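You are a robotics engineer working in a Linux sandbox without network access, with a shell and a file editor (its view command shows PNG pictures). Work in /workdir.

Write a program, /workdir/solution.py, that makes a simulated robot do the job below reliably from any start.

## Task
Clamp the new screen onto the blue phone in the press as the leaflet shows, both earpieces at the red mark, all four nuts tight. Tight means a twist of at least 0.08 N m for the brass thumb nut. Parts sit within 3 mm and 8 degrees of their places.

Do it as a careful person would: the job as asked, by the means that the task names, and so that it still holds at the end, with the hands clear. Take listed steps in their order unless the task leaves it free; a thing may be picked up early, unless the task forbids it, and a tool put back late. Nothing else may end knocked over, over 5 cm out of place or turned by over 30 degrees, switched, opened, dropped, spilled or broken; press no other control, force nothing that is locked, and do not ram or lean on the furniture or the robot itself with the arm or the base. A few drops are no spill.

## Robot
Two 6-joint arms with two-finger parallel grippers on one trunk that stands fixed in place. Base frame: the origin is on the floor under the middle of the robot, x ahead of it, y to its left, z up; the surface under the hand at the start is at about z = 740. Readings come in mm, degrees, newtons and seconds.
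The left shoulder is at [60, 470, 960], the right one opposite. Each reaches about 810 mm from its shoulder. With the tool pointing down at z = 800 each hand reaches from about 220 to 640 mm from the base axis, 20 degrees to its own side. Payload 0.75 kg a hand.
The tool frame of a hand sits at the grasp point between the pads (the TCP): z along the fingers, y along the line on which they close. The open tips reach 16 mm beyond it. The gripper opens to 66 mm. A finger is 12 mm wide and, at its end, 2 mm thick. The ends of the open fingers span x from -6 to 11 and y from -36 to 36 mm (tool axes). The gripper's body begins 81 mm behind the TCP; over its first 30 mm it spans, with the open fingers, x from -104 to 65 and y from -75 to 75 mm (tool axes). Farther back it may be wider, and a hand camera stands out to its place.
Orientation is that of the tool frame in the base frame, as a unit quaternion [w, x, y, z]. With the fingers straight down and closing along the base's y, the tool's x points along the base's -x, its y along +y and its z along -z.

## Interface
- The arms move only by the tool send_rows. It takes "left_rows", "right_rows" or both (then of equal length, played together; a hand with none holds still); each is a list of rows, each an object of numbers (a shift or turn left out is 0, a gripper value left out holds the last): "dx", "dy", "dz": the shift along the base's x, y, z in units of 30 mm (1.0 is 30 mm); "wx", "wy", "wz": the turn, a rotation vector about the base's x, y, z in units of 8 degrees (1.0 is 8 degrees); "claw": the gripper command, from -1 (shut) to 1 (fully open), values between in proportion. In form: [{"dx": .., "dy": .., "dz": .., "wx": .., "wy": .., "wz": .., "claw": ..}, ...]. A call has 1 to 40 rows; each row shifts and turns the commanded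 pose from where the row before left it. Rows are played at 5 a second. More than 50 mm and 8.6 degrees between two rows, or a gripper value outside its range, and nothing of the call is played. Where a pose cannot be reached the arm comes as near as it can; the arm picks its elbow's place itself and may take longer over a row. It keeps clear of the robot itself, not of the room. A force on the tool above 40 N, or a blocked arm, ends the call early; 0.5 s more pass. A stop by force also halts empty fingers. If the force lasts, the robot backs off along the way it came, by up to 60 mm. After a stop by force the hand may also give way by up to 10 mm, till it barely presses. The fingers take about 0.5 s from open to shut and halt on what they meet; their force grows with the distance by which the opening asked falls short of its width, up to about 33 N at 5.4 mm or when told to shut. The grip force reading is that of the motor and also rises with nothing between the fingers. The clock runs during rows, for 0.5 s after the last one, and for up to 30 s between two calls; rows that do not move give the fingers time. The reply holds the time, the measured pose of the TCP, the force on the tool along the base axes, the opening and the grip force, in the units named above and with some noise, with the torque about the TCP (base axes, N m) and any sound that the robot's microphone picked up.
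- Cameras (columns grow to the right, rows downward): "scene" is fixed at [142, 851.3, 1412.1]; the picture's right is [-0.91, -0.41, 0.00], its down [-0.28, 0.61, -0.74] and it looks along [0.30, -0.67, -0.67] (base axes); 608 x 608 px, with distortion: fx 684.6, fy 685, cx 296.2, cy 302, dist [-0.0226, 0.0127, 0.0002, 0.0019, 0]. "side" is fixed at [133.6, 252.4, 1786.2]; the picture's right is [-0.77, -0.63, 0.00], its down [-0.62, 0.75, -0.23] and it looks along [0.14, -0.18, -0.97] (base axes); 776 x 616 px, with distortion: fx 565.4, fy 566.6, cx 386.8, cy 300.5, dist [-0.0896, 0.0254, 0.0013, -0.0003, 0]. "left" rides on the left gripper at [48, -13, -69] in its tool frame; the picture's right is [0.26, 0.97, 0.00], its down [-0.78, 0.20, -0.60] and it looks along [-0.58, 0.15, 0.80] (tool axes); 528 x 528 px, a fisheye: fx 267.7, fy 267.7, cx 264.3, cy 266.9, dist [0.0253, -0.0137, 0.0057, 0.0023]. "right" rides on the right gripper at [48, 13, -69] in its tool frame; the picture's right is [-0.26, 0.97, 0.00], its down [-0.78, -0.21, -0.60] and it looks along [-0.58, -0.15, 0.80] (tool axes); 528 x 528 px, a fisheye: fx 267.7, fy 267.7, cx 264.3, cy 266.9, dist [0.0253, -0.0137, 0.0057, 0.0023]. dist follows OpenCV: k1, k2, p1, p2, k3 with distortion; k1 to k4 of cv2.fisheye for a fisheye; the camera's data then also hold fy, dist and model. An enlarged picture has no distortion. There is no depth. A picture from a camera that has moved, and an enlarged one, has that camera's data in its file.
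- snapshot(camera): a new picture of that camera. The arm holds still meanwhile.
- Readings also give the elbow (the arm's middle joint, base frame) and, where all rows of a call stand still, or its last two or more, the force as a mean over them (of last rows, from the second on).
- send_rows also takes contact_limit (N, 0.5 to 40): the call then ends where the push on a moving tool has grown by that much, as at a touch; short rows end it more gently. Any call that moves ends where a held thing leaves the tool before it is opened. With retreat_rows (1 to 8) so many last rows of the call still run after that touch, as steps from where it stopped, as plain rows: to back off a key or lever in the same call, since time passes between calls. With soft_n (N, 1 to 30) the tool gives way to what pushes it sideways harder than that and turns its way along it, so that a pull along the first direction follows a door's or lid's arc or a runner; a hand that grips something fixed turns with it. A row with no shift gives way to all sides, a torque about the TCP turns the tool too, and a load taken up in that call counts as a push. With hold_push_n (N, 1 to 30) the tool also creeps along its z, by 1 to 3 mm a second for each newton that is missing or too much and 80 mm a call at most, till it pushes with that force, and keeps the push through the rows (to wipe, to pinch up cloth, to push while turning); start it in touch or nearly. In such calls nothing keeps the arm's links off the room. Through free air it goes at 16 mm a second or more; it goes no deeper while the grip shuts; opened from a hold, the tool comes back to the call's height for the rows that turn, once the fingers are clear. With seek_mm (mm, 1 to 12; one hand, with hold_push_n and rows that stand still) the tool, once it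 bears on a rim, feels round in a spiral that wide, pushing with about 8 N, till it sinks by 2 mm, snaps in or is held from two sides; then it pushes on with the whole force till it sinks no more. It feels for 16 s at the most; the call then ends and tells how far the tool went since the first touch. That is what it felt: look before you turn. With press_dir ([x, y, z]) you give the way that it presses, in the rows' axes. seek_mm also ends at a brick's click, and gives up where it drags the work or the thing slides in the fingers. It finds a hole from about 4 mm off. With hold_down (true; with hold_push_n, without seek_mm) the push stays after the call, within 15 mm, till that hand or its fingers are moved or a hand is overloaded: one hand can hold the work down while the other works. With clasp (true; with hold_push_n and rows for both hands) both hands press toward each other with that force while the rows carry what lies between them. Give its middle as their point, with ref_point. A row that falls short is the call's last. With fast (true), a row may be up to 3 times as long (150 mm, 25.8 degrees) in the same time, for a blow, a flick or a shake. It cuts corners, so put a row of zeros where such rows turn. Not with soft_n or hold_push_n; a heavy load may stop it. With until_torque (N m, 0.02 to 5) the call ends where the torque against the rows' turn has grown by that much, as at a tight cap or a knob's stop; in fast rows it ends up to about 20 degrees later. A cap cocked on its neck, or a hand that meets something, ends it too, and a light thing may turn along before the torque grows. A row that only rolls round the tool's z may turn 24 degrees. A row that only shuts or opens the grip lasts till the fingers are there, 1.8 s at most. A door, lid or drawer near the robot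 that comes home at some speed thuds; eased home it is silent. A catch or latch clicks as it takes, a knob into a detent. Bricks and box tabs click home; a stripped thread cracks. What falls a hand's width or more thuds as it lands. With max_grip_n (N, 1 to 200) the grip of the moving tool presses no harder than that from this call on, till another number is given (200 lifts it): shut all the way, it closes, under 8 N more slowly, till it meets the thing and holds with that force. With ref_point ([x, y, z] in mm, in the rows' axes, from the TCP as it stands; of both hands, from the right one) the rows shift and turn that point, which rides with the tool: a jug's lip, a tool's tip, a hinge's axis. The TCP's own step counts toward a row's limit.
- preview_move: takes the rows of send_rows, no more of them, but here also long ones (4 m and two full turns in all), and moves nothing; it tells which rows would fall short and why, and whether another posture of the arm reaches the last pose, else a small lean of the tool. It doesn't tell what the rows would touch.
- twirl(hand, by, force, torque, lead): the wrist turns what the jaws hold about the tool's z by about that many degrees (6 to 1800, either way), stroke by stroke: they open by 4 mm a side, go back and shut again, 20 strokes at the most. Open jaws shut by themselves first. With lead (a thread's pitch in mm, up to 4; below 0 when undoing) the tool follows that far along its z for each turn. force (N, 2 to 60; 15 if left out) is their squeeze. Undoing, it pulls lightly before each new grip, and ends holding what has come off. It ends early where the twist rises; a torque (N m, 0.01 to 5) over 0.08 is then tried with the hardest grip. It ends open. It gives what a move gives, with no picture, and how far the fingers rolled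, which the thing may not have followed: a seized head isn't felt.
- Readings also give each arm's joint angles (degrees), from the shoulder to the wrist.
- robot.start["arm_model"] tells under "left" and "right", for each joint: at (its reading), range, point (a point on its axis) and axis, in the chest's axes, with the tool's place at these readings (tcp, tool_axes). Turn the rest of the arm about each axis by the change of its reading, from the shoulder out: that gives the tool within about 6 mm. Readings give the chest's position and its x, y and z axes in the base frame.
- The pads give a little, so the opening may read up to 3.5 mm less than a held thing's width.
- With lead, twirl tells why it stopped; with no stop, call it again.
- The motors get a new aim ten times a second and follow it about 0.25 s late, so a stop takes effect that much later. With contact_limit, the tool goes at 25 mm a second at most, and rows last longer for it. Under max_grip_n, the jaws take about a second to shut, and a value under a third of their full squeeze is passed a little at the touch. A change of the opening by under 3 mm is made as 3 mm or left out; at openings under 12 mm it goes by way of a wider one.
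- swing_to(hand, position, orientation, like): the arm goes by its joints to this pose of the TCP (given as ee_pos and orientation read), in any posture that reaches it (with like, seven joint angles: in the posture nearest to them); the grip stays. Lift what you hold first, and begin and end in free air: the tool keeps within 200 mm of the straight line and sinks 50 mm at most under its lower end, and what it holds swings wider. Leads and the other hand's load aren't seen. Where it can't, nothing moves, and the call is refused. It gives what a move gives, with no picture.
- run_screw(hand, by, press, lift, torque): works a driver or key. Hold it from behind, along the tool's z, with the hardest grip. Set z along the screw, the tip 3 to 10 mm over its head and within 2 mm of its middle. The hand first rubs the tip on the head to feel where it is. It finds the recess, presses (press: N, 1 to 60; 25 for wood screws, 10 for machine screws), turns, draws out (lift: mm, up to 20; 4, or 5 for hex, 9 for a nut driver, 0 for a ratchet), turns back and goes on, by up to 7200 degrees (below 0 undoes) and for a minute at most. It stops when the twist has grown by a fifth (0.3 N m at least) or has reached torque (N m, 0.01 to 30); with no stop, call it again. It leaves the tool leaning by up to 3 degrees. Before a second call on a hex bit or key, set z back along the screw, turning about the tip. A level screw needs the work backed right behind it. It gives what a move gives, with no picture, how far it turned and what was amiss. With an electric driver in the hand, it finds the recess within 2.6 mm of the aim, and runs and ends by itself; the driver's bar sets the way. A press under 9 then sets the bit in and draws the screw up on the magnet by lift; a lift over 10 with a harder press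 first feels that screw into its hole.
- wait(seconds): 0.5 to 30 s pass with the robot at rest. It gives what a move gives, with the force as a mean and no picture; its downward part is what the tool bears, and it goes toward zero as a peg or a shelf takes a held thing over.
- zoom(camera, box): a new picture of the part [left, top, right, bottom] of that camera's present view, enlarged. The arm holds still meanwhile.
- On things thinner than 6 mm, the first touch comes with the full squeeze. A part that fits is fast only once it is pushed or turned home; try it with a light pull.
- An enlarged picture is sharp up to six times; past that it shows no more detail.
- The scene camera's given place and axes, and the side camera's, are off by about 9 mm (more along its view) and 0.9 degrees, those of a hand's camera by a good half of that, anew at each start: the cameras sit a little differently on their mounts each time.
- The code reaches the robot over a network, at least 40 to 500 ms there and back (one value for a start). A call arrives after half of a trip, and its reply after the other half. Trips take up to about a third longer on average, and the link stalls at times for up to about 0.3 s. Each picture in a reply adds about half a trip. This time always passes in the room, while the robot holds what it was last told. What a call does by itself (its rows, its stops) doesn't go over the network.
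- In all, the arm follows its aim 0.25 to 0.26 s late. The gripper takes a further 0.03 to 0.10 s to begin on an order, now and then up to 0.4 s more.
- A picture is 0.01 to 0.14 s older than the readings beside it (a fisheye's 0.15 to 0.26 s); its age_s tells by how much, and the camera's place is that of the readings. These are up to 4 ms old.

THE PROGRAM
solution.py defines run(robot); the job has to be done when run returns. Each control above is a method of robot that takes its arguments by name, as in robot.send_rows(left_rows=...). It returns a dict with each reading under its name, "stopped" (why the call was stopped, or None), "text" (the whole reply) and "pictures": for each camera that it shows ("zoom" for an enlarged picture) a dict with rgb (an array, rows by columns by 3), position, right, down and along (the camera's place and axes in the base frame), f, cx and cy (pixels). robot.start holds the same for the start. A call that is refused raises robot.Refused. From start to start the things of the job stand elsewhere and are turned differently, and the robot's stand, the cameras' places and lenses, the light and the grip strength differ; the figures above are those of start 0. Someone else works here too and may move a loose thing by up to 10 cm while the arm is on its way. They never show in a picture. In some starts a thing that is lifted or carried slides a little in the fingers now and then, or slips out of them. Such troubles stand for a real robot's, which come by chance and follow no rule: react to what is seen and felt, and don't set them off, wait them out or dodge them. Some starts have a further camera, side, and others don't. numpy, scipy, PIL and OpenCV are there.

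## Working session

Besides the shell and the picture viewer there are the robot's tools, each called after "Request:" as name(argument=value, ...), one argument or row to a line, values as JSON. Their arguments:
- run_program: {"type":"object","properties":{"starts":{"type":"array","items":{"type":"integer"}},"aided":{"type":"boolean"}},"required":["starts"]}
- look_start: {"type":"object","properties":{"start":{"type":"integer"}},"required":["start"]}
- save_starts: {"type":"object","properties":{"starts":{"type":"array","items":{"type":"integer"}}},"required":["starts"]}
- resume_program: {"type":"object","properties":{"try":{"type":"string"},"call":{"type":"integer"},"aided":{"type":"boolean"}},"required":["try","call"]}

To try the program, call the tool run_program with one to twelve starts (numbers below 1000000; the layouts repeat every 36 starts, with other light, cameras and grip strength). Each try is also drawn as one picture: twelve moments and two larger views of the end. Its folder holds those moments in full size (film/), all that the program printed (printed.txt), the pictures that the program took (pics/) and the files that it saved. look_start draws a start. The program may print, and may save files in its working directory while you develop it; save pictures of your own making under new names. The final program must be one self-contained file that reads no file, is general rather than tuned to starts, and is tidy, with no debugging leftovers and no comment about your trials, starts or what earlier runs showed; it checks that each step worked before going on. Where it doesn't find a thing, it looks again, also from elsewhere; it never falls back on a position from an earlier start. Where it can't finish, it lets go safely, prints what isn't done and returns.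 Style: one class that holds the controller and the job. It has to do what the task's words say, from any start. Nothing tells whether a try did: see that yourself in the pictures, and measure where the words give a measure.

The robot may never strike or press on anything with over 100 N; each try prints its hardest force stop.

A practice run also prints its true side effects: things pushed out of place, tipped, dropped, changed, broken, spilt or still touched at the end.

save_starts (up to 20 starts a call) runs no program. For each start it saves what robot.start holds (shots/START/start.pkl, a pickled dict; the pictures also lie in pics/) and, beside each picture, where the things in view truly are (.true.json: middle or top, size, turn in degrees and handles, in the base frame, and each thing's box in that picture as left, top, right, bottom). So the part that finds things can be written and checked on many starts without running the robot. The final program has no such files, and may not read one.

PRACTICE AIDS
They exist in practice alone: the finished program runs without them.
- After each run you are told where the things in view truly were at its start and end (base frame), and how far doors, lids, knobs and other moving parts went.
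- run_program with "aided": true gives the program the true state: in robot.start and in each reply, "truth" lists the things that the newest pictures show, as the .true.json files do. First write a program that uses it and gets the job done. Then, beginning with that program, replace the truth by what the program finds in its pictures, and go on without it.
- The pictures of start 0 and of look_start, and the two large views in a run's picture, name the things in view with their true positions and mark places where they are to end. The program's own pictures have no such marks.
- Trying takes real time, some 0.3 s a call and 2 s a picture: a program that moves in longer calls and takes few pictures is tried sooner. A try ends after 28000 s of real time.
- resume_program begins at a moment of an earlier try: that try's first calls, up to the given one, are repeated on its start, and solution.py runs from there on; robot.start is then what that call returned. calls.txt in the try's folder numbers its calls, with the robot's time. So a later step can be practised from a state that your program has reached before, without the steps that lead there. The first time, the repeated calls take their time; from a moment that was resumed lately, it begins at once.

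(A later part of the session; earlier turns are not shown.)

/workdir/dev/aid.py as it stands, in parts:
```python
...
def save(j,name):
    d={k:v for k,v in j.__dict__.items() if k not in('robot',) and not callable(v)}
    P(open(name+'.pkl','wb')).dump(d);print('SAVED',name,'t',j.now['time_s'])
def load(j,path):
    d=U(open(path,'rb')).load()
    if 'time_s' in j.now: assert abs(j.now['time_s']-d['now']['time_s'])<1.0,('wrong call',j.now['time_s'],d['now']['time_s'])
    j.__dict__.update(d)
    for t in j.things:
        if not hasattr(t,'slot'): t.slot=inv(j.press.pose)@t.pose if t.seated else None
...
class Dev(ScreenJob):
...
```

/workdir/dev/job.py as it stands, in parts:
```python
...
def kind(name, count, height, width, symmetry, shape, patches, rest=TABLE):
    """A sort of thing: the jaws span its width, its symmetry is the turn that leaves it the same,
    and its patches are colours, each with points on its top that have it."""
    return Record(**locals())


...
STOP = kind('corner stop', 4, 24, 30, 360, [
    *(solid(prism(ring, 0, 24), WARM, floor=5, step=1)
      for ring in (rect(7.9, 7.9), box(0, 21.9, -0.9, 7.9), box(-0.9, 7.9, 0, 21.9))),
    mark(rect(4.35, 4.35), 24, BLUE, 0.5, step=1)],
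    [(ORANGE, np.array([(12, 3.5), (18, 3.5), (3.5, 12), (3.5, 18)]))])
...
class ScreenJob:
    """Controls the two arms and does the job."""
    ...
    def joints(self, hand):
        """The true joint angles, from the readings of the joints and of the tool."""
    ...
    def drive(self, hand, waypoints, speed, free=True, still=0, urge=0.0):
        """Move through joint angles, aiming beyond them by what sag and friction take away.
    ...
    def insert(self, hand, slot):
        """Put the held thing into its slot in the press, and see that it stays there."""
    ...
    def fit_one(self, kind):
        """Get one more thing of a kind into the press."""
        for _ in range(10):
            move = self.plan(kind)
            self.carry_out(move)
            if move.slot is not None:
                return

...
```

View /tmp/a.png

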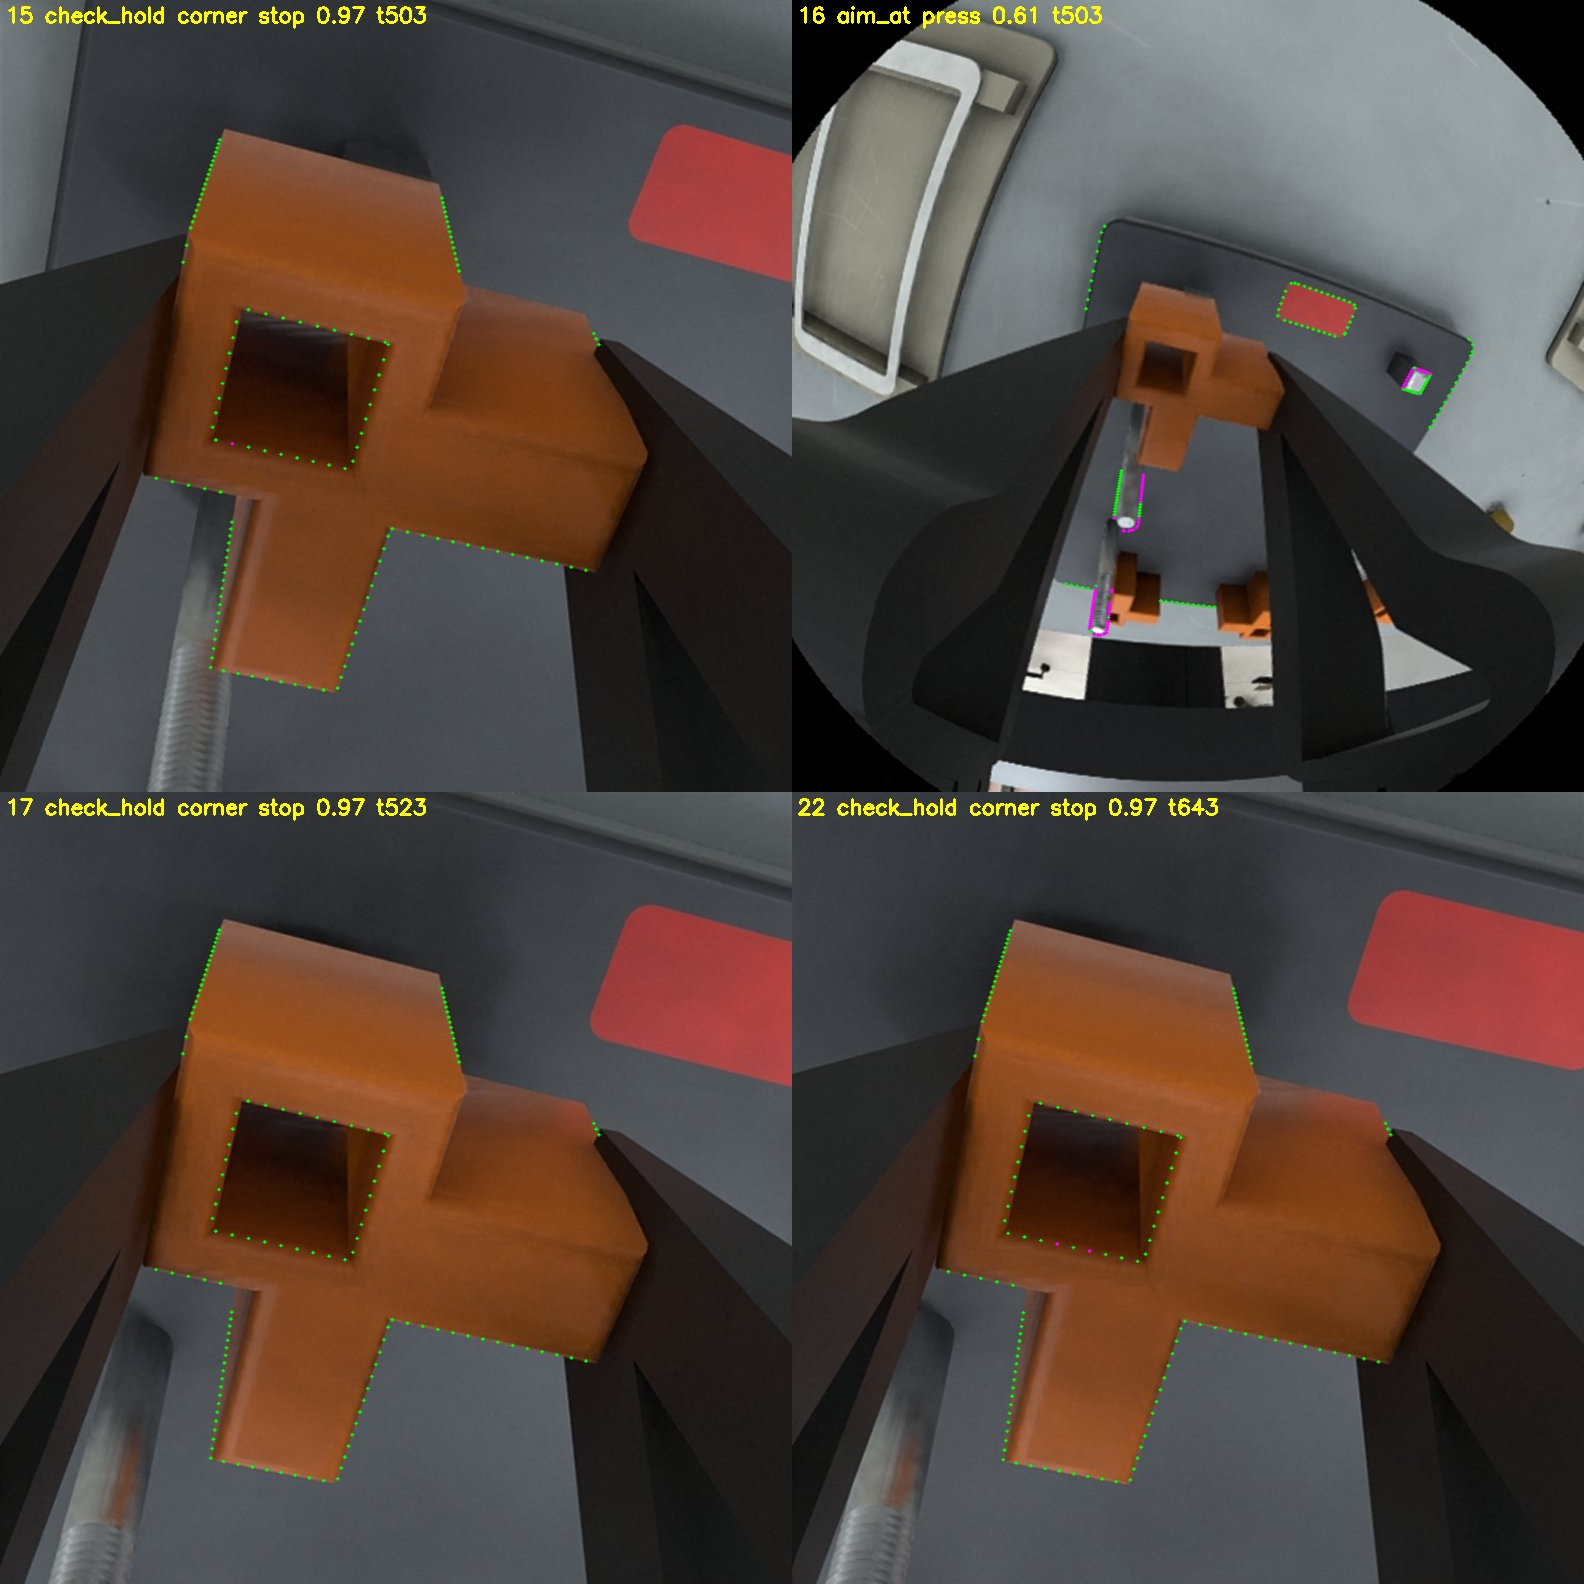

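```bash
cd /workdir; cat >> dev/aid.py <<'EOF'
def logged_drive(self,hand,waypoints,speed,*a,**k):
    before=self.joints(hand)-hand.offsets;prev=(waypoints[-2]-hand.offsets if len(waypoints)>1 else before);old=hand.aim.copy()
    r=ScreenJob.drive(self,hand,waypoints,speed,*a,**k)
    st=[f.function for f in inspect.stack(0)[1:5]]
    with open('drives.pkl','ab') as f: pickle.dump(dict(t=self.now['time_s'],side=hand.side,before=before,prev=prev,goal=waypoints[-1]-hand.offsets,old=old,aim=hand.aim.copy(),after=self.joints(hand)-hand.offsets,slack=hand.slack.copy(),who=st,held=hand.held and hand.held.kind.name,speed=speed),f)
    return r
Dev.drive=logged_drive
EOF
cat > solution.py <<'EOF'
import sys; sys.path.insert(0,'/workdir/dev')
from aid import *
def run(robot):
    j=Dev(robot);load(j,'/workdir/runs/029_start7/dragged.pkl')
    for _ in range(2): j.fit_one(STOP)
    save(j,'two')
    try: j.fit_one(STOP)
    except Trouble as e: print(e)
    print('\n'*3000)
EOF
cat > dev/drives.py <<'EOF'
import pickle,glob,sys,numpy as np
sys.path.insert(0,'/workdir/dev')
from job import *
np.set_printoptions(precision=2,suppress=True,linewidth=220)
def drives(run):
    out=[]
    for p in sorted(glob.glob(f'/workdir/runs/{run}*/drives.pkl')):
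        f=open(p,'rb')
        while True:
            try: out.append(dict(pickle.load(f),run=p.split('/')[-2]))
            except EOFError: break
    return out
EOF
```

```text
(no output)
```

Request:
resume_program(
  try="029_start7",
  call=165,
)

```text
start 7: the program ran to its end; ended at 496 s after 80 calls; force stops 0; side effects: none; picture: runs/031_start7/film.png
truly, at the start (base frame, mm): screen press middle [473.0, -2.0, 772.0], turned -93.0 degrees; orange corner stop middle [347.0, -40.0, 752.0], turned 169.0 degrees; orange corner stop middle [377.0, 113.0, 752.0], turned -52.0 degrees; orange corner stop middle [321.0, 309.0, 752.0], turned 36.0 degrees; orange corner stop middle [294.0, 223.0, 752.0], turned 6.0 degrees; green rubber pad middle [563.0, 316.0, 754.0], turned -110.0 degrees; open blue phone middle [533.0, 235.0, 757.0], turned -110.0 degrees; white screen bezel middle [503.0, 154.0, 754.0], turned -110.0 degrees; new phone screen middle [558.0, -184.0, 754.0], turned -100.0 degrees; yellow rubber pad middle [544.0, -269.0, 756.0], turned -100.0 degrees; pressure plate middle [529.0, -354.0, 758.0], turned -100.0 degrees; red clamp bar middle [285.0, -10.0, 745.0], turned 80.0 degrees; red clamp bar middle [294.0, -319.0, 745.0], turned 127.0 degrees; brass thumb nut middle [368.0, -105.0, 747.0], turned 0.0 degrees; brass thumb nut middle [386.0, -167.0, 747.0], turned -23.0 degrees; brass thumb nut middle [301.0, -176.0, 747.0], turned -63.0 degrees
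truly, at the end (base frame, mm): screen press middle [413.0, 9.0, 772.0], turned -96.0 degrees; orange corner stop middle [318.0, -107.0, 752.0], turned -30.0 degrees; orange corner stop middle [353.0, 47.0, 766.0], turned 83.0 degrees; orange corner stop middle [478.0, 33.0, 766.0], turned -6.0 degrees; orange corner stop middle [346.0, -14.0, 766.0], turned 174.0 degrees; green rubber pad middle [563.0, 316.0, 754.0], turned -110.0 degrees; open blue phone middle [533.0, 235.0, 757.0], turned -110.0 degrees; white screen bezel middle [503.0, 154.0, 754.0], turned -110.0 degrees; new phone screen middle [558.0, -184.0, 754.0], turned -100.0 degrees; yellow rubber pad middle [544.0, -269.0, 756.0], turned -100.0 degrees; pressure plate middle [529.0, -354.0, 758.0], turned -100.0 degrees; red clamp bar middle [311.0, 168.0, 745.0], turned 30.0 degrees; red clamp bar middle [294.0, -319.0, 745.0], turned 127.0 degrees; brass thumb nut middle [368.0, -105.0, 747.0], turned 0.0 degrees; brass thumb nut middle [386.0, -167.0, 747.0], turned -23.0 degrees; brass thumb nut middle [301.0, -176.0, 747.0], turned -63.0 degrees
```

```bash
cd /workdir; grep -v '^$' runs/031_start7/printed.txt | tail -22 | cut -c1-100;  PYTHONPATH=dev python3 - <<'EOF'
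from drives import *
D=drives('031')
for d in D[-52:]:
    k=[0,1,2,4];lag=d['aim']-ScreenJob.sag(d['after'])-d['after']
    print('%.0f %-7s'%(d['t'],d['who'][0][:7]),'q',d['after'][[1,2]].round(0),'want',(d['goal']-d['prev'])[k],'moved',(d['after']-d['prev'])[k],'lag',lag[k],'slack',d['slack'][[1,2]])
EOF
```

```text
   shut 28.8 32.9
  [8] t422 check_hold corner 0.87/82 [ 1.5  0.1 -0.3  0.4  0.4 -0.1]
  [9] t429 check_hold corner 0.95/89 [-0.1  0.1  0.1  0.1  0.   0. ]
  [10] t429 aim_at press 0.89/139 [ 0.2 -0.8  0.4  0.1 -0.  -0.1]
     settle  [ 0.3  0.2 16.5 -0.2 -0.6 -0.3] [ 6. -9. -6.]
     lower   [ 0.1  0.4  6.3 -0.2 -0.4 -0.4] [-2.  2.  2.]
  [11] t437 check_hold corner 0.98/92 [-0.   0.1  0.1  0.1  0.1 -0. ]
     wiggle  [-0.2  0.5 -0.4  0.  -0.3 -0.5] [-3.  4.  7.]
  [12] t445 locate corner 1.00/161 [-0.2  0.2 -0.8  0.1  0.2 -0.4]
SAVED two t 445.4
== t445 corner stop L x4 (7, 0, 7) cost 41 from [ 326.  319.  740. -144.] slot [ 70.  38.   0. 180.]
  [13] t451 locate corner 1.00/179 [-0.3  0.  -0.4 -0.2  0.3 -0.1]
   shut 28.8 33.1
  [14] t467 check_hold corner 0.91/122 [-0.6 -0.3  0.1 -0.4  0.5 -0.4]
  [15] t473 check_hold corner 0.97/130 [-0.1 -0.1  0.1 -0.1  0.1 -0. ]
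  [16] t473 aim_at press 0.61/118 [ 0.4 -0.8  0.5  0.  -0.   0.1]
     settle  [ 0.3  0.2 17.8  0.3 -0.1 -0.3] [-8.  8.  2.]
     lower   [-1.4  0.6 11.6  0.4  0.3 -0.4] [-9. 10.  5.]
     wiggle  [-0.3 -0.1  5.   0.5 -0.1 -0.5] [-6.  7.  0.]
  [17] t488 check_hold corner 0.98/131 [ 0.   0.   0.   0.  -0.1 -0. ]
     wiggle  [-0.4  0.   0.6  0.5 -0.1 -0.5] [-10.  11.   3.]
  [18] t495 locate corner 1.00/179 [-0.1 -0.3 -0.4 -0.3  0.2  0.3]Traceback (most recent call last):
  File "<stdin>", line 1, in <module>
  File "/workdir/dev/drives.py", line 3, in <module>
    from job import *
  File "/workdir/dev/job.py", line 11, in <module>
    import cv2
ModuleNotFoundError: No module named 'cv2'
```

```bash
cd /workdir && wc -l src/*.py && cat src/a_head.py
```

```text
  568 src/a_head.py
  184 src/b_control.py
  110 src/c_look.py
   41 src/d_find.py
  153 src/e_plan.py
  152 src/f_handle.py
   66 src/g_job.py
 1274 total
"""Clamp a new screen onto a phone in a screen press, with two arms and their hand cameras.

Lengths are in mm and angles in degrees; poses are 4 x 4 matrices in the base frame unless
said otherwise. A part's frame lies in the middle of its underside, the press's in the middle
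of its top face, with x toward the red mark.
"""
from functools import cache
from itertools import islice, pairwise, product, takewhile
from types import SimpleNamespace as Record

import cv2
import numpy as np
from scipy.optimize import least_squares
from scipy.spatial import ConvexHull
from scipy.spatial.transform import Rotation


class Trouble(Exception):
    """A step has not worked."""


# ---------------------------------------------------------------------- rigid motions

def turn(x=0.0, y=0.0, z=0.0):
    """The pose that turns by this rotation vector."""
    pose = np.eye(4)
    pose[:3, :3] = cv2.Rodrigues(np.radians([x, y, z]))[0]
    return pose


def shift(x=0.0, y=0.0, z=0.0):
    pose = np.eye(4)
    pose[:3, 3] = x, y, z
    return pose


def inv(pose):
    back = np.eye(4)
    back[:3, :3] = pose[:3, :3].T
    back[:3, 3] = -pose[:3, :3].T @ pose[:3, 3]
    return back


def carry(pose, points):
    return np.asarray(points, float) @ pose[:3, :3].T + pose[:3, 3]


def twist(pose):
    """Shift and rotation vector of a pose."""
    return np.r_[pose[:3, 3], Rotation.from_matrix(pose[:3, :3]).as_rotvec(degrees=True)]


def untwist(vector):
    return shift(*vector[:3]) @ turn(*vector[3:])


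def gap(start, end):
    """Shift and turn along the base axes that take one pose to another."""
    return np.r_[end[:3, 3] - start[:3, 3], twist(end @ inv(start))[3:]]


def unit(vector):
    return vector / np.maximum(np.linalg.norm(vector, axis=-1, keepdims=True), 1e-9)


def heading(pose):
    return np.degrees(np.arctan2(pose[1, 0], pose[0, 0]))


def tilt(pose):
    return np.degrees(np.arccos(np.clip(pose[2, 2], -1, 1)))


def level(x, y, z, yaw=0.0):
    return shift(x, y, z) @ turn(z=yaw)


def apart(a, b):
    """Distance between two poses, seen from above."""
    return np.hypot(*(a[:2, 3] - b[:2, 3]))


def wrap(angle, period=360):
    return (angle + period / 2) % period - period / 2


# ---------------------------------------------------------------------- shapes

# Tints weigh the four channels of a balanced image: red, green, blue and brass.
BRIGHT = np.array([1.0, 1, 1, 0]) / 3
DARK = -BRIGHT
STEEL = BRIGHT.copy()
RED = np.array([1.0, -1, 0, 0])
GREEN = np.array([-0.5, 1, -0.5, 0])
BLUE = np.array([-1.0, 0, 1, 0])
WARM = -BLUE
YELLOW = np.array([0.5, 0.5, -1, 0])
SILVER = 0.6 * BRIGHT + BLUE
BRASS = np.array([0.0, 0, 0, 1])


def rect(hx, hy, radius=0.0, at=(0, 0)):
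    if not radius:
        return np.array([(hx, hy), (-hx, hy), (-hx, -hy), (hx, -hy)], float) + at
    arc = np.radians(np.linspace(0, 90, 6))
    return np.vstack([corner + radius * np.c_[np.cos(arc + k * np.pi / 2), np.sin(arc + k * np.pi / 2)]
                      for k, corner in enumerate(rect(hx - radius, hy - radius))]) + at


def box(x0, x1, y0, y1):
    return rect((x1 - x0) / 2, (y1 - y0) / 2, at=((x0 + x1) / 2, (y0 + y1) / 2))


def disc(radius, at=(0, 0), count=20):
    arc = np.arange(count) * 2 * np.pi / count
    return radius * np.c_[np.cos(arc), np.sin(arc)] + at


def layers(*rings):
    return np.vstack([np.c_[ring, np.full(len(ring), z)] for ring, z in rings])


def prism(ring, bottom, top):
    return layers((ring, bottom), (ring, top))


def solid(points, tint=None, weight=1.0, floor=-1e9, step=2.0, opaque=True):
    """A convex body. Its tint is how it stands out in a picture; its outline counts above floor."""
    hull = ConvexHull(points)
    edges = [(*np.delete(face, k), f, g) for f, face in enumerate(hull.simplices)
             for k, g in enumerate(hull.neighbors[f]) if f < g]
    return Record(points=points, middle=points.mean(0), faces=hull.equations, edges=np.array(edges),
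                  planes=np.unique(hull.equations.round(6), axis=0),
                  tint=tint, weight=weight, floor=floor, step=step, opaque=opaque)


def mark(ring, z, tint, weight=1.0, step=2.0):
    """A patch of colour or the mouth of a hole."""
    return solid(prism(ring, z, z + 0.02), tint, weight, step=step, opaque=False)


def silhouette(body, eye):
    """Points on a body's outline as seen from eye, with the directions along it and out of it."""
    front = body.faces[:, :3] @ eye + body.faces[:, 3] > 0
    edges = body.edges[front[body.edges[:, 2]] != front[body.edges[:, 3]]]
    a, b = body.points[edges[:, 0]], body.points[edges[:, 1]]
    ends = np.cumsum(np.linalg.norm(b - a, axis=1))
    run = np.arange(body.step / 2, ends[-1] if len(ends) else 0, body.step)
    k = np.searchsorted(ends, run)
    along = unit(b - a)[k]
    points = b[k] - along * (ends[k] - run)[:, None]
    out = unit(np.cross(along, points - eye))
    out *= np.sign(((points - body.middle) * out).sum(1))[:, None]
    keep = points[:, 2] > body.floor
    return points[keep], along[keep], out[keep]


def pierced(body, eye, points, reach=1.0):
    """Which sight lines from eye to the points meet the body."""
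    start = body.planes[:, :3] @ eye + body.planes[:, 3]
    rate = (points - eye) @ body.planes[:, :3].T
    share = -start / np.where(np.abs(rate) < 1e-9, 1e-9, rate)
    enter = np.where(rate < 0, share, 0).max(1)
    leave = np.where(rate >= 0, share, reach).min(1)
    return enter < np.minimum(leave, reach)


def outline(shape, pose, others=()):
    """The visible outline of a shape at a pose in the camera's frame, among other shapes."""
    eye = inv(pose)[:3, 3]
    parts = [(k, *silhouette(body, eye)) for k, body in enumerate(shape) if body.tint is not None]
    owner = np.concatenate([np.full(len(part[1]), part[0]) for part in parts])
    points, along, out = (np.vstack([part[i] for part in parts]) for i in (1, 2, 3))
    hidden = np.zeros(len(points), bool)
    for k, body in enumerate(shape):
        if body.opaque:
            hit = pierced(body, eye, points + 0.05 * out, 0.998)
            alike = np.array([other.tint is body.tint for other in shape])[owner] & (owner != k)
            for side in (0.05, 1.0) if alike.any() else ():
                hit |= alike & pierced(body, eye, points + side * out, 9.0)
            hidden |= hit & (owner != k)
    for other, where in others:
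        across = inv(where) @ pose
        for body, side in product(other, (-1.0, 1.5)):
            if body.opaque:
                hidden |= pierced(body, carry(across, eye), carry(across, points + side * out), 0.995)
    owner = owner[~hidden]
    tints = np.array([np.zeros(4) if body.tint is None else body.tint for body in shape])
    return Record(points=points[~hidden], along=along[~hidden], out=out[~hidden], owner=owner,
                  tint=tints[owner], weight=np.array([body.weight for body in shape])[owner])


# ---------------------------------------------------------------------- pictures

SPANS = 9, 6, 4, 3, 2, 1.2, 0.8, 0.6


def project(pic, points):
    """Pixels of points in the camera's frame, for a fisheye picture or an enlarged one."""
    x, y, z = np.moveaxis(points, -1, 0)
    if pic.get('model') == 'fisheye':
        radius = np.hypot(x, y)
        angle = np.arctan2(radius, z)
        gain = angle * np.polyval(np.r_[pic['dist'][::-1], 1], angle * angle) / np.maximum(radius, 1e-9)
    else:
        gain = 1 / np.maximum(z, 1e-3)
    return np.stack([pic['cx'] + pic['f'] * gain * x, pic['cy'] + pic.get('fy', pic['f']) * gain * y], -1) - 0.5


def in_picture(pic, pixels, margin=4):
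    rows, columns = pic['rgb'].shape[:2]
    inside = ((pixels > margin) & (pixels < [columns - 1 - margin, rows - 1 - margin])).all(-1)
    if pic.get('model') == 'fisheye':
        inside &= np.hypot(pixels[..., 0] - pic['cx'], pixels[..., 1] - pic['cy']) < 1.1 * pic['f'] - margin
    return inside


def sample(image, pixels):
    pixels = np.clip(pixels, -9, 9999).astype(np.float32)
    return cv2.remap(image, pixels[..., 0], pixels[..., 1], cv2.INTER_LINEAR, borderMode=cv2.BORDER_REPLICATE)


def colour_cast(pic):
    """The tint that a camera gives the grey table."""
    colours = pic['rgb'][20:200, 100:430].reshape(-1, 3).astype(float)
    bright = colours.mean(1)
    grey = (bright > 0.8 * np.percentile(bright, 60)) & (np.ptp(colours, axis=1) < 0.22 * bright) & (bright < 235)
    cast = np.median(colours[grey], 0) if grey.sum() > 100 else np.ones(3)
    return cast / cast.mean()


def balance(pic, cast):
    """Add the picture's image, in which the table is about 1 in every colour; brass is yellow or glints."""
    image = cv2.GaussianBlur(pic['rgb'].astype(np.float32), (0, 0), 0.7) / np.float32(cast)
    image /= max(np.percentile(image[::4, ::4].mean(2), 75), 60)
    pic['image'] = np.dstack([image, np.maximum(image @ np.float32(YELLOW[:3]), image.mean(2) - 0.85)])
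    return pic


def find_edges(pic, rim, pose, span):
    """For each point of an outline, the nearest edge of the right tint within span."""
    def pixels(points):
        return project(pic, carry(pose, points))

    centre = pixels(rim.points)
    slope = np.stack([pixels(rim.points + 0.01 * axis) - centre for axis in np.eye(3)], -1) / 0.01
    tangent = unit(np.einsum('nij,nj->ni', slope, rim.along))
    normal = tangent[:, ::-1] * [1, -1]
    lever = np.einsum('ni,nij->nj', normal, slope)
    scale = (lever * rim.out).sum(1)
    normal, lever, scale = normal * np.sign(scale)[:, None], lever * np.sign(scale)[:, None], np.abs(scale)
    reach = np.clip(span * scale, 2.0, 45.0)[:, None]
    run = np.arange(-np.ceil(reach.max()) - 2, np.ceil(reach.max()) + 2.1, 0.5)
    line = centre[:, None] + normal[:, None] * run[:, None]
    profile = sum(np.einsum('nsc,nc->ns', sample(pic['image'], line + side * tangent[:, None]), rim.tint)
                  for side in (-1, 0, 1)) / 3
    fall = np.zeros_like(profile)
    fall[:, 2:-2] = profile[:, :-4] - profile[:, 4:]
    peak = (fall >= np.roll(fall, 1, 1)) & (fall > np.roll(fall, -1, 1)) & in_picture(pic, line)
    merit = fall * peak * (1 - 0.7 * (run / reach) ** 2) * (np.abs(run) <= reach)
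    n, k = np.arange(len(merit)), np.clip(merit.argmax(1), 3, len(run) - 4)
    before, top, after = fall[n, k - 1], fall[n, k], fall[n, k + 1]
    miss = run[k] + 0.25 * np.clip((before - after) / np.minimum(before - 2 * top + after, -1e-6), -1, 1)
    seen = in_picture(pic, centre)
    strength = np.clip((merit[n, k] - 0.02) / 0.08, 0, 1) * seen
    return miss, np.c_[lever, np.radians(np.cross(rim.points, lever))], scale, strength, seen


def fit(pics, shape, guess, spread, others=(), spans=SPANS[3:]):
    """Fit a shape's outline to pictures from one place; poses are in the camera's frame.

    spread is how far the guess may be off, along and about the shape's axes.
    """
    prior = np.diag(1 / np.square(spread, dtype=float))
    pose = guess
    for span in spans:
        rim = outline(shape, pose, others)
        if len(rim.points) < 8:
            return Record(pose=guess, info=prior, hits=0.0, share=0.0)
        miss, rows, scale, strength, seen = map(
            np.concatenate, zip(*(find_edges(pic, rim, pose, span) for pic in pics)))
        base = strength * np.tile(rim.weight, len(pics)) / (0.25 + (0.25 * scale) ** 2)
        away, step = twist(inv(guess) @ pose), np.zeros(6)
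        for width in (1.0, 0.7, 0.5, 0.35, 0.35):
            weight = base / (1 + ((miss - rows @ step) / np.maximum(width * span * scale, 0.5)) ** 2) ** 2
            info = (rows.T * weight) @ rows + prior
            step = np.linalg.solve(info, (rows.T * weight) @ miss - prior @ away)
        pose = pose @ untwist(step)
    hits = (strength * (np.abs(miss - rows @ step) < np.maximum(0.9, 0.5 * scale))).sum()
    return Record(pose=pose, info=info, hits=hits / len(pics), share=hits / max(seen.sum(), 1))


def top_view(pic, camera, points):
    """The picture's colours at a grid of points in the base frame; blank where it does not show them."""
    pixels = project(pic, carry(inv(camera), points))
    return sample(pic['image'], pixels) * in_picture(pic, pixels)[..., None]


def coloured(image, colour):
    """Where an image lies within a colour's ranges of hue, saturation and value."""
    hsv = cv2.cvtColor(image[..., :3].copy(), cv2.COLOR_RGB2HSV)
    hsv[..., 0] = (hsv[..., 0] + 60) % 360 - 60
    return cv2.inRange(hsv, *np.array(colour, float).T) > 0


def search(pic, camera, kind, rest, step):
    """Poses at the height rest where outline and colours of a kind of thing show, the best first."""
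    run = np.arange(-290, 290, step)
    grid = np.stack(np.broadcast_arrays(camera[0, 3] + run[:, None], camera[1, 3] + run, rest + kind.height), -1)
    image, rim = top_view(pic, camera, grid), outline(kind.shape, shift(z=5000) @ DOWN)
    keep = np.flatnonzero(np.abs(rim.points[:, 2] - kind.height) < 1.5)
    keep = keep[::max(1, len(keep) // 50)]
    radius = np.linalg.norm(rim.points[keep, :2], axis=1).max()
    margin = int(radius / step) + 2

    @cache
    def edges(tint, way):
        grey = image @ np.float32(tint)
        slope = np.dstack([cv2.Sobel(grey, -1, 0, 1), cv2.Sobel(grey, -1, 1, 0)]) / 4
        fall = -slope @ np.float32([np.cos(way * np.pi / 8), np.sin(way * np.pi / 8)])
        strength = np.clip((fall - 0.02) / 0.1, 0, 1) * (fall > 0.88 * np.linalg.norm(slope, axis=2))
        return np.pad(cv2.dilate(strength, np.ones((3, 3))), margin)

    def mean_at(maps, points, yaw):
        cells = np.rint(points[:, :2] @ turn(z=-yaw)[:2, :2] / step).astype(int) + margin
        return sum(part[i:i + len(run), j:j + len(run)] for part, (i, j) in zip(maps, cells)) / len(cells)

    patches = [(np.pad(np.float32(coloured(image, colour)), margin), points) for colour, points in kind.patches]
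    yaws = np.arange(0, max(kind.symmetry, 1), np.degrees(1.5 * step / radius))
    best, best_yaw = np.zeros((2, len(run), len(run)), np.float32)
    for yaw in yaws:
        ways = np.rint((np.degrees(np.arctan2(rim.out[keep, 1], rim.out[keep, 0])) + yaw) / 22.5) % 16
        score = mean_at(map(edges, map(tuple, rim.tint[keep]), ways), rim.points[keep], yaw)
        for patch, points in patches:
            score *= np.minimum(1, 1.4 * mean_at([patch] * len(points), points, yaw))
        best_yaw[score > best], best = yaw, np.maximum(best, score)
    best, found = cv2.GaussianBlur(best, (0, 0), 0.8), []
    while best.max() > 0.4 and len(found) < kind.count + 2:
        i, j = np.unravel_index(best.argmax(), best.shape)
        found.append((best[i, j], level(*grid[i, j, :2], rest, best_yaw[i, j])))
        cv2.circle(best, (int(j), int(i)), int(20 / step), 0, -1)
    return found


# ---------------------------------------------------------------------- the robot

SIDE = {'left': -1, 'right': 1}
SHOULDER = {'left': np.array([60, 470, 960.0]), 'right': np.array([60, -470, 960.0])}
MOUNT = {'left': shift(47.8, -12.7, -69.05) @ turn(-31.12, -23.97, 72.44),
         'right': shift(47.8, 12.7, -69.05) @ turn(-25.67, -33.37, 100.83)}
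UPPER_ARM, FOREARM, HAND = np.array([59.55, 0, 300]), 300.0, 199.8
LOWEST = np.array([-120, -60, 27, -120, 12, -171.0])
HIGHEST = np.array([120, 70, 170, 120, 122, 171.0])
FRICTION = np.array([0.24, 0.7, 0.4, 0.22, 0.2, 0.25])
JOINT_SETS = sorted(map(np.array, list(product((False, True), repeat=6))[1:]), key=lambda free: free @ [5, 4, 6, 1, 1, 1])
POSTURE = np.array([1, 1, 0.5, 1.5, 1, 0.5])
DOWN = turn(y=180)
SIGHT = unit(np.array([-0.1, 0, 1]))
TIP = 16.0
TIPS = shift(3.25, 0, TIP)
WIDEST = 66.0


def chain(side, joints):
    """The tool's pose at these joint angles, and its rates of shift and turn for each joint."""
    sign, shoulder = SIDE[side], SHOULDER[side]
    waist = turn(z=sign * joints[0])[:3, :3]
    upper = waist @ turn(y=joints[1])[:3, :3]
    fore = upper @ turn(y=joints[2])[:3, :3]
    rolled = fore @ turn(z=sign * joints[3])[:3, :3]
    pose = np.eye(4)
    pose[:3, :3] = rolled @ (turn(y=joints[4]) @ turn(z=sign * joints[5]))[:3, :3]
    elbow = shoulder + upper @ UPPER_ARM
    wrist = elbow + FOREARM * fore[:, 2]
    pose[:3, 3] = wrist + HAND * pose[:3, 2]
    axes = np.array([sign * waist[:, 2], waist[:, 1], waist[:, 1], sign * fore[:, 2], rolled[:, 1],
                     sign * pose[:3, 2]])
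    levers = pose[:3, 3] - [shoulder, shoulder, elbow, wrist, wrist, wrist]
    return pose, np.vstack([np.radians(np.cross(axes, levers)).T, axes.T])


def joints_for(side, pose):
    """Joint angles for a pose of the tool; an elbow angle of 0 says that it is out of reach."""
    wrist = pose[:3, 3] - HAND * pose[:3, 2] - SHOULDER[side]
    upper, span = np.linalg.norm(UPPER_ARM), np.linalg.norm(wrist)
    if span > upper + FOREARM - 0.01:
        return np.zeros(6)
    crank = np.arctan2(UPPER_ARM[0], UPPER_ARM[2])
    waist, shoulder, elbow = np.degrees([
        np.arctan2(wrist[1], wrist[0]),
        np.arccos(wrist[2] / span) - np.arccos((upper ** 2 + span ** 2 - FOREARM ** 2) / (2 * upper * span)) - crank,
        np.pi - np.arccos((upper ** 2 + FOREARM ** 2 - span ** 2) / (2 * upper * FOREARM)) + crank])
    rest = inv(turn(z=waist) @ turn(y=shoulder + elbow)) @ pose
    swivel, pitch, roll = np.degrees([np.arctan2(rest[1, 2], rest[0, 2]), np.arccos(np.clip(rest[2, 2], -1, 1)),
                                      np.arctan2(rest[2, 1], -rest[2, 0])])
    return np.array([SIDE[side] * waist, shoulder, elbow, SIDE[side] * swivel, pitch, SIDE[side] * roll])


def pointing(direction, yaw=0.0):
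    """The tool's orientation when it leans from straight down, turned by yaw, to this direction."""
    axis = np.cross([0, 0, -1], unit(direction))
    return turn(*unit(axis) * np.degrees(np.arccos(-unit(direction)[2]))) @ turn(z=yaw) @ DOWN


def grip_at(x, y, z, yaw=0.0, lean=0.0):
    """The tool's pose that has the point between its fingertips at x, y, z."""
    return level(x, y, z, yaw) @ turn(y=lean) @ DOWN @ inv(TIPS)


def finger(opening, sign):
    """A finger's cross sections in the tool's frame."""
    return [(box(x0, x1, inner + opening / 2, outer + opening / 2) * [1, sign], z)
            for x0, x1, inner, outer, z in ((-2, 8.5, 0, 2, TIP), (-29, 31, 4, 28, -48), (-31, 31, 5, 29, -64))]


@cache
def hand_points(opening):
    """Points all over the lower side of the fingers, the gripper's body and the camera."""
    points = []
    for sign in (-1, 1):
        for (a, za), (b, zb) in pairwise(finger(opening, sign)):
            for share in np.linspace(0, 1, int((za - zb) / 3) + 2):
                ring, part = a + share * (b - a), np.linspace(0, 1, 10, endpoint=False)[:, None, None]
                ring = (ring + part * (np.roll(ring, 1, 0) - ring)).reshape(-1, 2)
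                points.append(layers((ring, za + share * (zb - za))))
    for x0, x1, width, z in ((-37, 37, 76, -73), (37, 68, 25, -66), (-104, -37, 28, -90)):
        points.append(layers((np.array(list(product(np.linspace(x0, x1, 12), np.linspace(-width, width, 21)))), z)))
    return np.vstack(points)


# ---------------------------------------------------------------------- the job's things

TABLE = 740.0
PRESS_TOP = TABLE + 13.7
RAIL_TOP = TABLE + 12.5
CORNERS = [(1, -1), (1, 1), (-1, -1), (-1, 1)]
PEG, PEG_TOP = np.array([70, 37.5]), 13.5
POST, POST_TOP = np.array([30, 44.0]), 51.6
FLAT = rect(61.5, 29, 8.3)
GYRATION = 80.0


def flat(thickness, tint, *marks):
    return [solid(prism(FLAT, 0, thickness), tint, floor=thickness - 0.5), *marks]


def kind(name, count, height, width, symmetry, shape, patches, rest=TABLE):
    """A sort of thing: the jaws span its width, its symmetry is the turn that leaves it the same,
    and its patches are colours, each with points on its top that have it."""
    return Record(**locals())


BLACK = (-60, 300), (0, 0.5), (0.05, 0.62)
GREY = (-60, 300), (0, 0.22), (0.6, 9)
LIGHT = (-60, 300), (0, 1), (0.45, 9)
SCARLET = (-20, 13), (0.4, 1), (0.4, 9)
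ORANGE = (12, 40), (0.5, 1), (0.4, 9)
GOLD = (36, 70), (0.25, 1), (0.4, 9)
GRASS = (100, 170), (0.25, 1), (0.4, 9)
NAVY = (195, 240), (0.12, 1), (0.3, 9)
BARE = (-60, 300), (0, 0.07), (0.55, 1.35)
BORDER, MIDDLE = rect(59.5, 27, 6.3)[::2], disc(1, count=8) * [36, 18]

PRESS = kind('press', 1, 0, 6, 360, [
    solid(layers((rect(87, 67, 4), 0), (rect(88, 68, 5), -1), (rect(88, 68, 5), -12)), DARK, floor=-2, step=3),
    mark(rect(6, 12, 2, (78, 0)), 0.2, RED),
    *(solid(layers((rect(3, 3, at=PEG * c), PEG_TOP), (rect(4, 4, at=PEG * c), PEG_TOP - 1)), STEEL, 0.5, step=1)
      for c in CORNERS),
    *(solid(layers((disc(2, POST * c), POST_TOP), (disc(3, POST * c), POST_TOP - 1), (disc(3, POST * c), 0)),
            STEEL, 0.5, floor=32, step=1) for c in CORNERS)],
    [(BLACK, np.vstack([rect(78, 58), rect(10, 58)])), (SCARLET, rect(1, 5, at=(78, 0)))], PRESS_TOP)
STOP = kind('corner stop', 4, 24, 30, 360, [
    *(solid(prism(ring, 0, 24), WARM, floor=5, step=1)
      for ring in (rect(7.9, 7.9), box(0, 21.9, -0.9, 7.9), box(-0.9, 7.9, 0, 21.9))),
    mark(rect(4.35, 4.35), 24, BLUE, 0.5, step=1)],
    [(ORANGE, np.array([(12, 3.5), (18, 3.5), (3.5, 12), (3.5, 18)]))])
BAR = kind('clamp bar', 2, 10, 20, 180, [
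    solid(prism(rect(56, 10, 3), 0, 10), RED, floor=3),
    *(mark(disc(3.75, (end, 0)), 10, -RED, step=1) for end in (-44, 44))],
    [(SCARLET, np.vstack([rect(32, 5), rect(10, 5)]))])
NUT = kind('thumb nut', 4, 14, 23.5, 0, [
    solid(prism(disc(11.7, count=36), 0, 14), BRASS, floor=4, step=1),
    mark(disc(3.1), 14, DARK, step=0.7)],
    [(LIGHT, disc(8, count=8))])
GREEN_PAD = kind('green pad', 1, 3, 58, 180, flat(3, GREEN), [(GRASS, MIDDLE)], RAIL_TOP)
PHONE = kind('phone', 1, 8, 58, 360, flat(8, BLUE, mark(box(8, 18, -21, 21), 7.6, RED, 0.2)),
             [(NAVY, BORDER), (GREY, rect(15, 15, at=(-20, 0)))], RAIL_TOP)
BEZEL = kind('bezel', 1, 2, 58, 180, flat(2, BRIGHT, mark(rect(52, 24, 2), 2, DARK, 0.3)), [(GREY, BORDER)], RAIL_TOP)
SCREEN = kind('screen', 1, 3, 58, 360, flat(3, BRIGHT, mark(box(-50.7, 43, -26, 26), 3, DARK, 0.5),
                                            mark(rect(1.7, 9, 1.5, (54, 0)), 3, DARK, 0.5, step=1)),
              [(BLACK, MIDDLE), (GREY, rect(56, 18))], RAIL_TOP)
YELLOW_PAD = kind('yellow pad', 1, 6, 58, 180, flat(6, YELLOW), [(GOLD, MIDDLE)], RAIL_TOP)
PLATE = kind('pressure plate', 1, 10, 58, 180,
             [solid(layers((rect(60.8, 28.3, 7.6), 10), (FLAT, 9.3), (FLAT, 0)), SILVER, floor=9)],
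             [(GREY, MIDDLE)], RAIL_TOP)
FLATS = [GREEN_PAD, PHONE, BEZEL, SCREEN, YELLOW_PAD, PLATE]
PARTS = [STOP, BAR, NUT, GREEN_PAD, YELLOW_PAD, PHONE, SCREEN, BEZEL, PLATE]
TRAY = kind('tray', 6, 0, 0, 180, [solid(prism(rect(80, 42), -12.5, -8)),
                                   *(solid(prism(rect(8, 42, at=(x, 0)), -8, 0)) for x in (-52, 52))], [], RAIL_TOP)
CELL = 5.0
GRID = np.stack(np.broadcast_arrays(np.arange(0, 800, CELL)[:, None], np.arange(-600, 600, CELL), TABLE), -1)


def footprint(kind, pose, margin=0.0):
    """The cells of the table's grid that a thing covers, with a margin round it."""
    points = carry(pose, np.vstack([body.points for body in kind.shape]))[:, None, :2] + disc(margin, count=8)
    cells = (points.reshape(-1, 2) - GRID[0, 0, :2])[:, ::-1] / CELL
    return cv2.fillConvexPoly(np.zeros(GRID.shape[:2], np.uint8), cv2.convexHull(np.int32(16 * cells)), 1, shift=4) > 0


def covered(things, margin=0.0):
    return np.any([footprint(thing.kind, thing.pose, margin) for thing in things], axis=0)


def places(kind):
    """Where things of a kind are let go, in the press's frame; each place is a list of equally good poses."""
    if kind is STOP:
        return [[level(*PEG * corner, 0, yaw)] for corner, yaw in zip(CORNERS, (90, 180, 0, -90))]
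    height = max(3, sum(below.height for below in takewhile(lambda below: below is not kind, [*FLATS, BAR])))
    spots = POST * CORNERS if kind is NUT else [(POST[0], 0), (-POST[0], 0)] if kind is BAR else [(0, 0)]
    return [[level(*spot, height, yaw) for yaw in range(90 * (kind is BAR), 360, kind.symmetry or 60)] for spot in spots]


def grips(kind):
    """The ways to hold a kind of thing: the tool's pose in its frame, its lean, the tips' height and a cost.

    The press is held by a post, a nut on the tool's axis, and a flat part
    best where the fingers pass between the posts.
    """
    found = []
    for lean in range(-42, 43, 7):
        if kind is PRESS:
            ways = [(*post, 3, yaw) for post, yaw in product(POST * CORNERS, range(0, 360, 45))]
        elif kind is STOP:
            ways = [(3.5, 7, 7, 0), (3.5, 7, 7, 180), (7, 3.5, 7, 90), (7, 3.5, 7, 270)]
        elif kind is NUT:
            ways = [(*spot, 3, 30 * k) for k, spot in enumerate(disc(-TIPS[0, 3], count=12))]
        elif kind is BAR:
            ways = product([0], [0], [2], (0, 180))
        else:
            x, y, z = carry(places(kind)[0][0] @ grip_at(0, 0, 1, 0, lean), hand_points(WIDEST)).T
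            low, deep = x[(z < POST_TOP) & (np.abs(np.abs(y) - POST[1]) < 4)], max(kind.height - 9.5, -6.5)
            ways = [(x * np.cos(np.radians(yaw)), 0, z, yaw) for x, z, yaw in
                    product((-28, -14, 0, 14, 28, -(low.min() + low.max()) / 2), {deep, max(deep, 0)}, (0, 180))]
        found += [Record(pose=grip_at(x, y, z + 5 * abs(np.sin(np.radians(lean))), yaw, lean), lean=lean, tips=z,
                         point=np.array([x, y, 0]), style=(z, yaw, lean),
                         cost=abs(lean) + 0.4 * abs(x) + 3 * max(0, z - kind.height + 8.5)) for x, y, z, yaw in ways]
    return found


def upright(kind):
    return {(n, k): grip.cost for n in (0, 1) for k, grip in enumerate(kind.grips) if not grip.lean}


def tow(pose, hitch, pull):
    """The poses that the press slides through when it is pulled at a point."""
    path, count = [pose], int(np.linalg.norm(pull) / 8) + 1
    for _ in range(count):
        arm, step = path[-1][:3, :3] @ hitch, np.r_[pull, 0] / count
        swing = np.degrees((arm[0] * step[1] - arm[1] * step[0]) / (arm @ arm + GYRATION ** 2))
        path.append(level(*path[-1][:3, 3] + arm + step, heading(path[-1]) + swing) @ shift(*-hitch))
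    return path


for part in PRESS, *PARTS:
    part.grips = grips(part)
```

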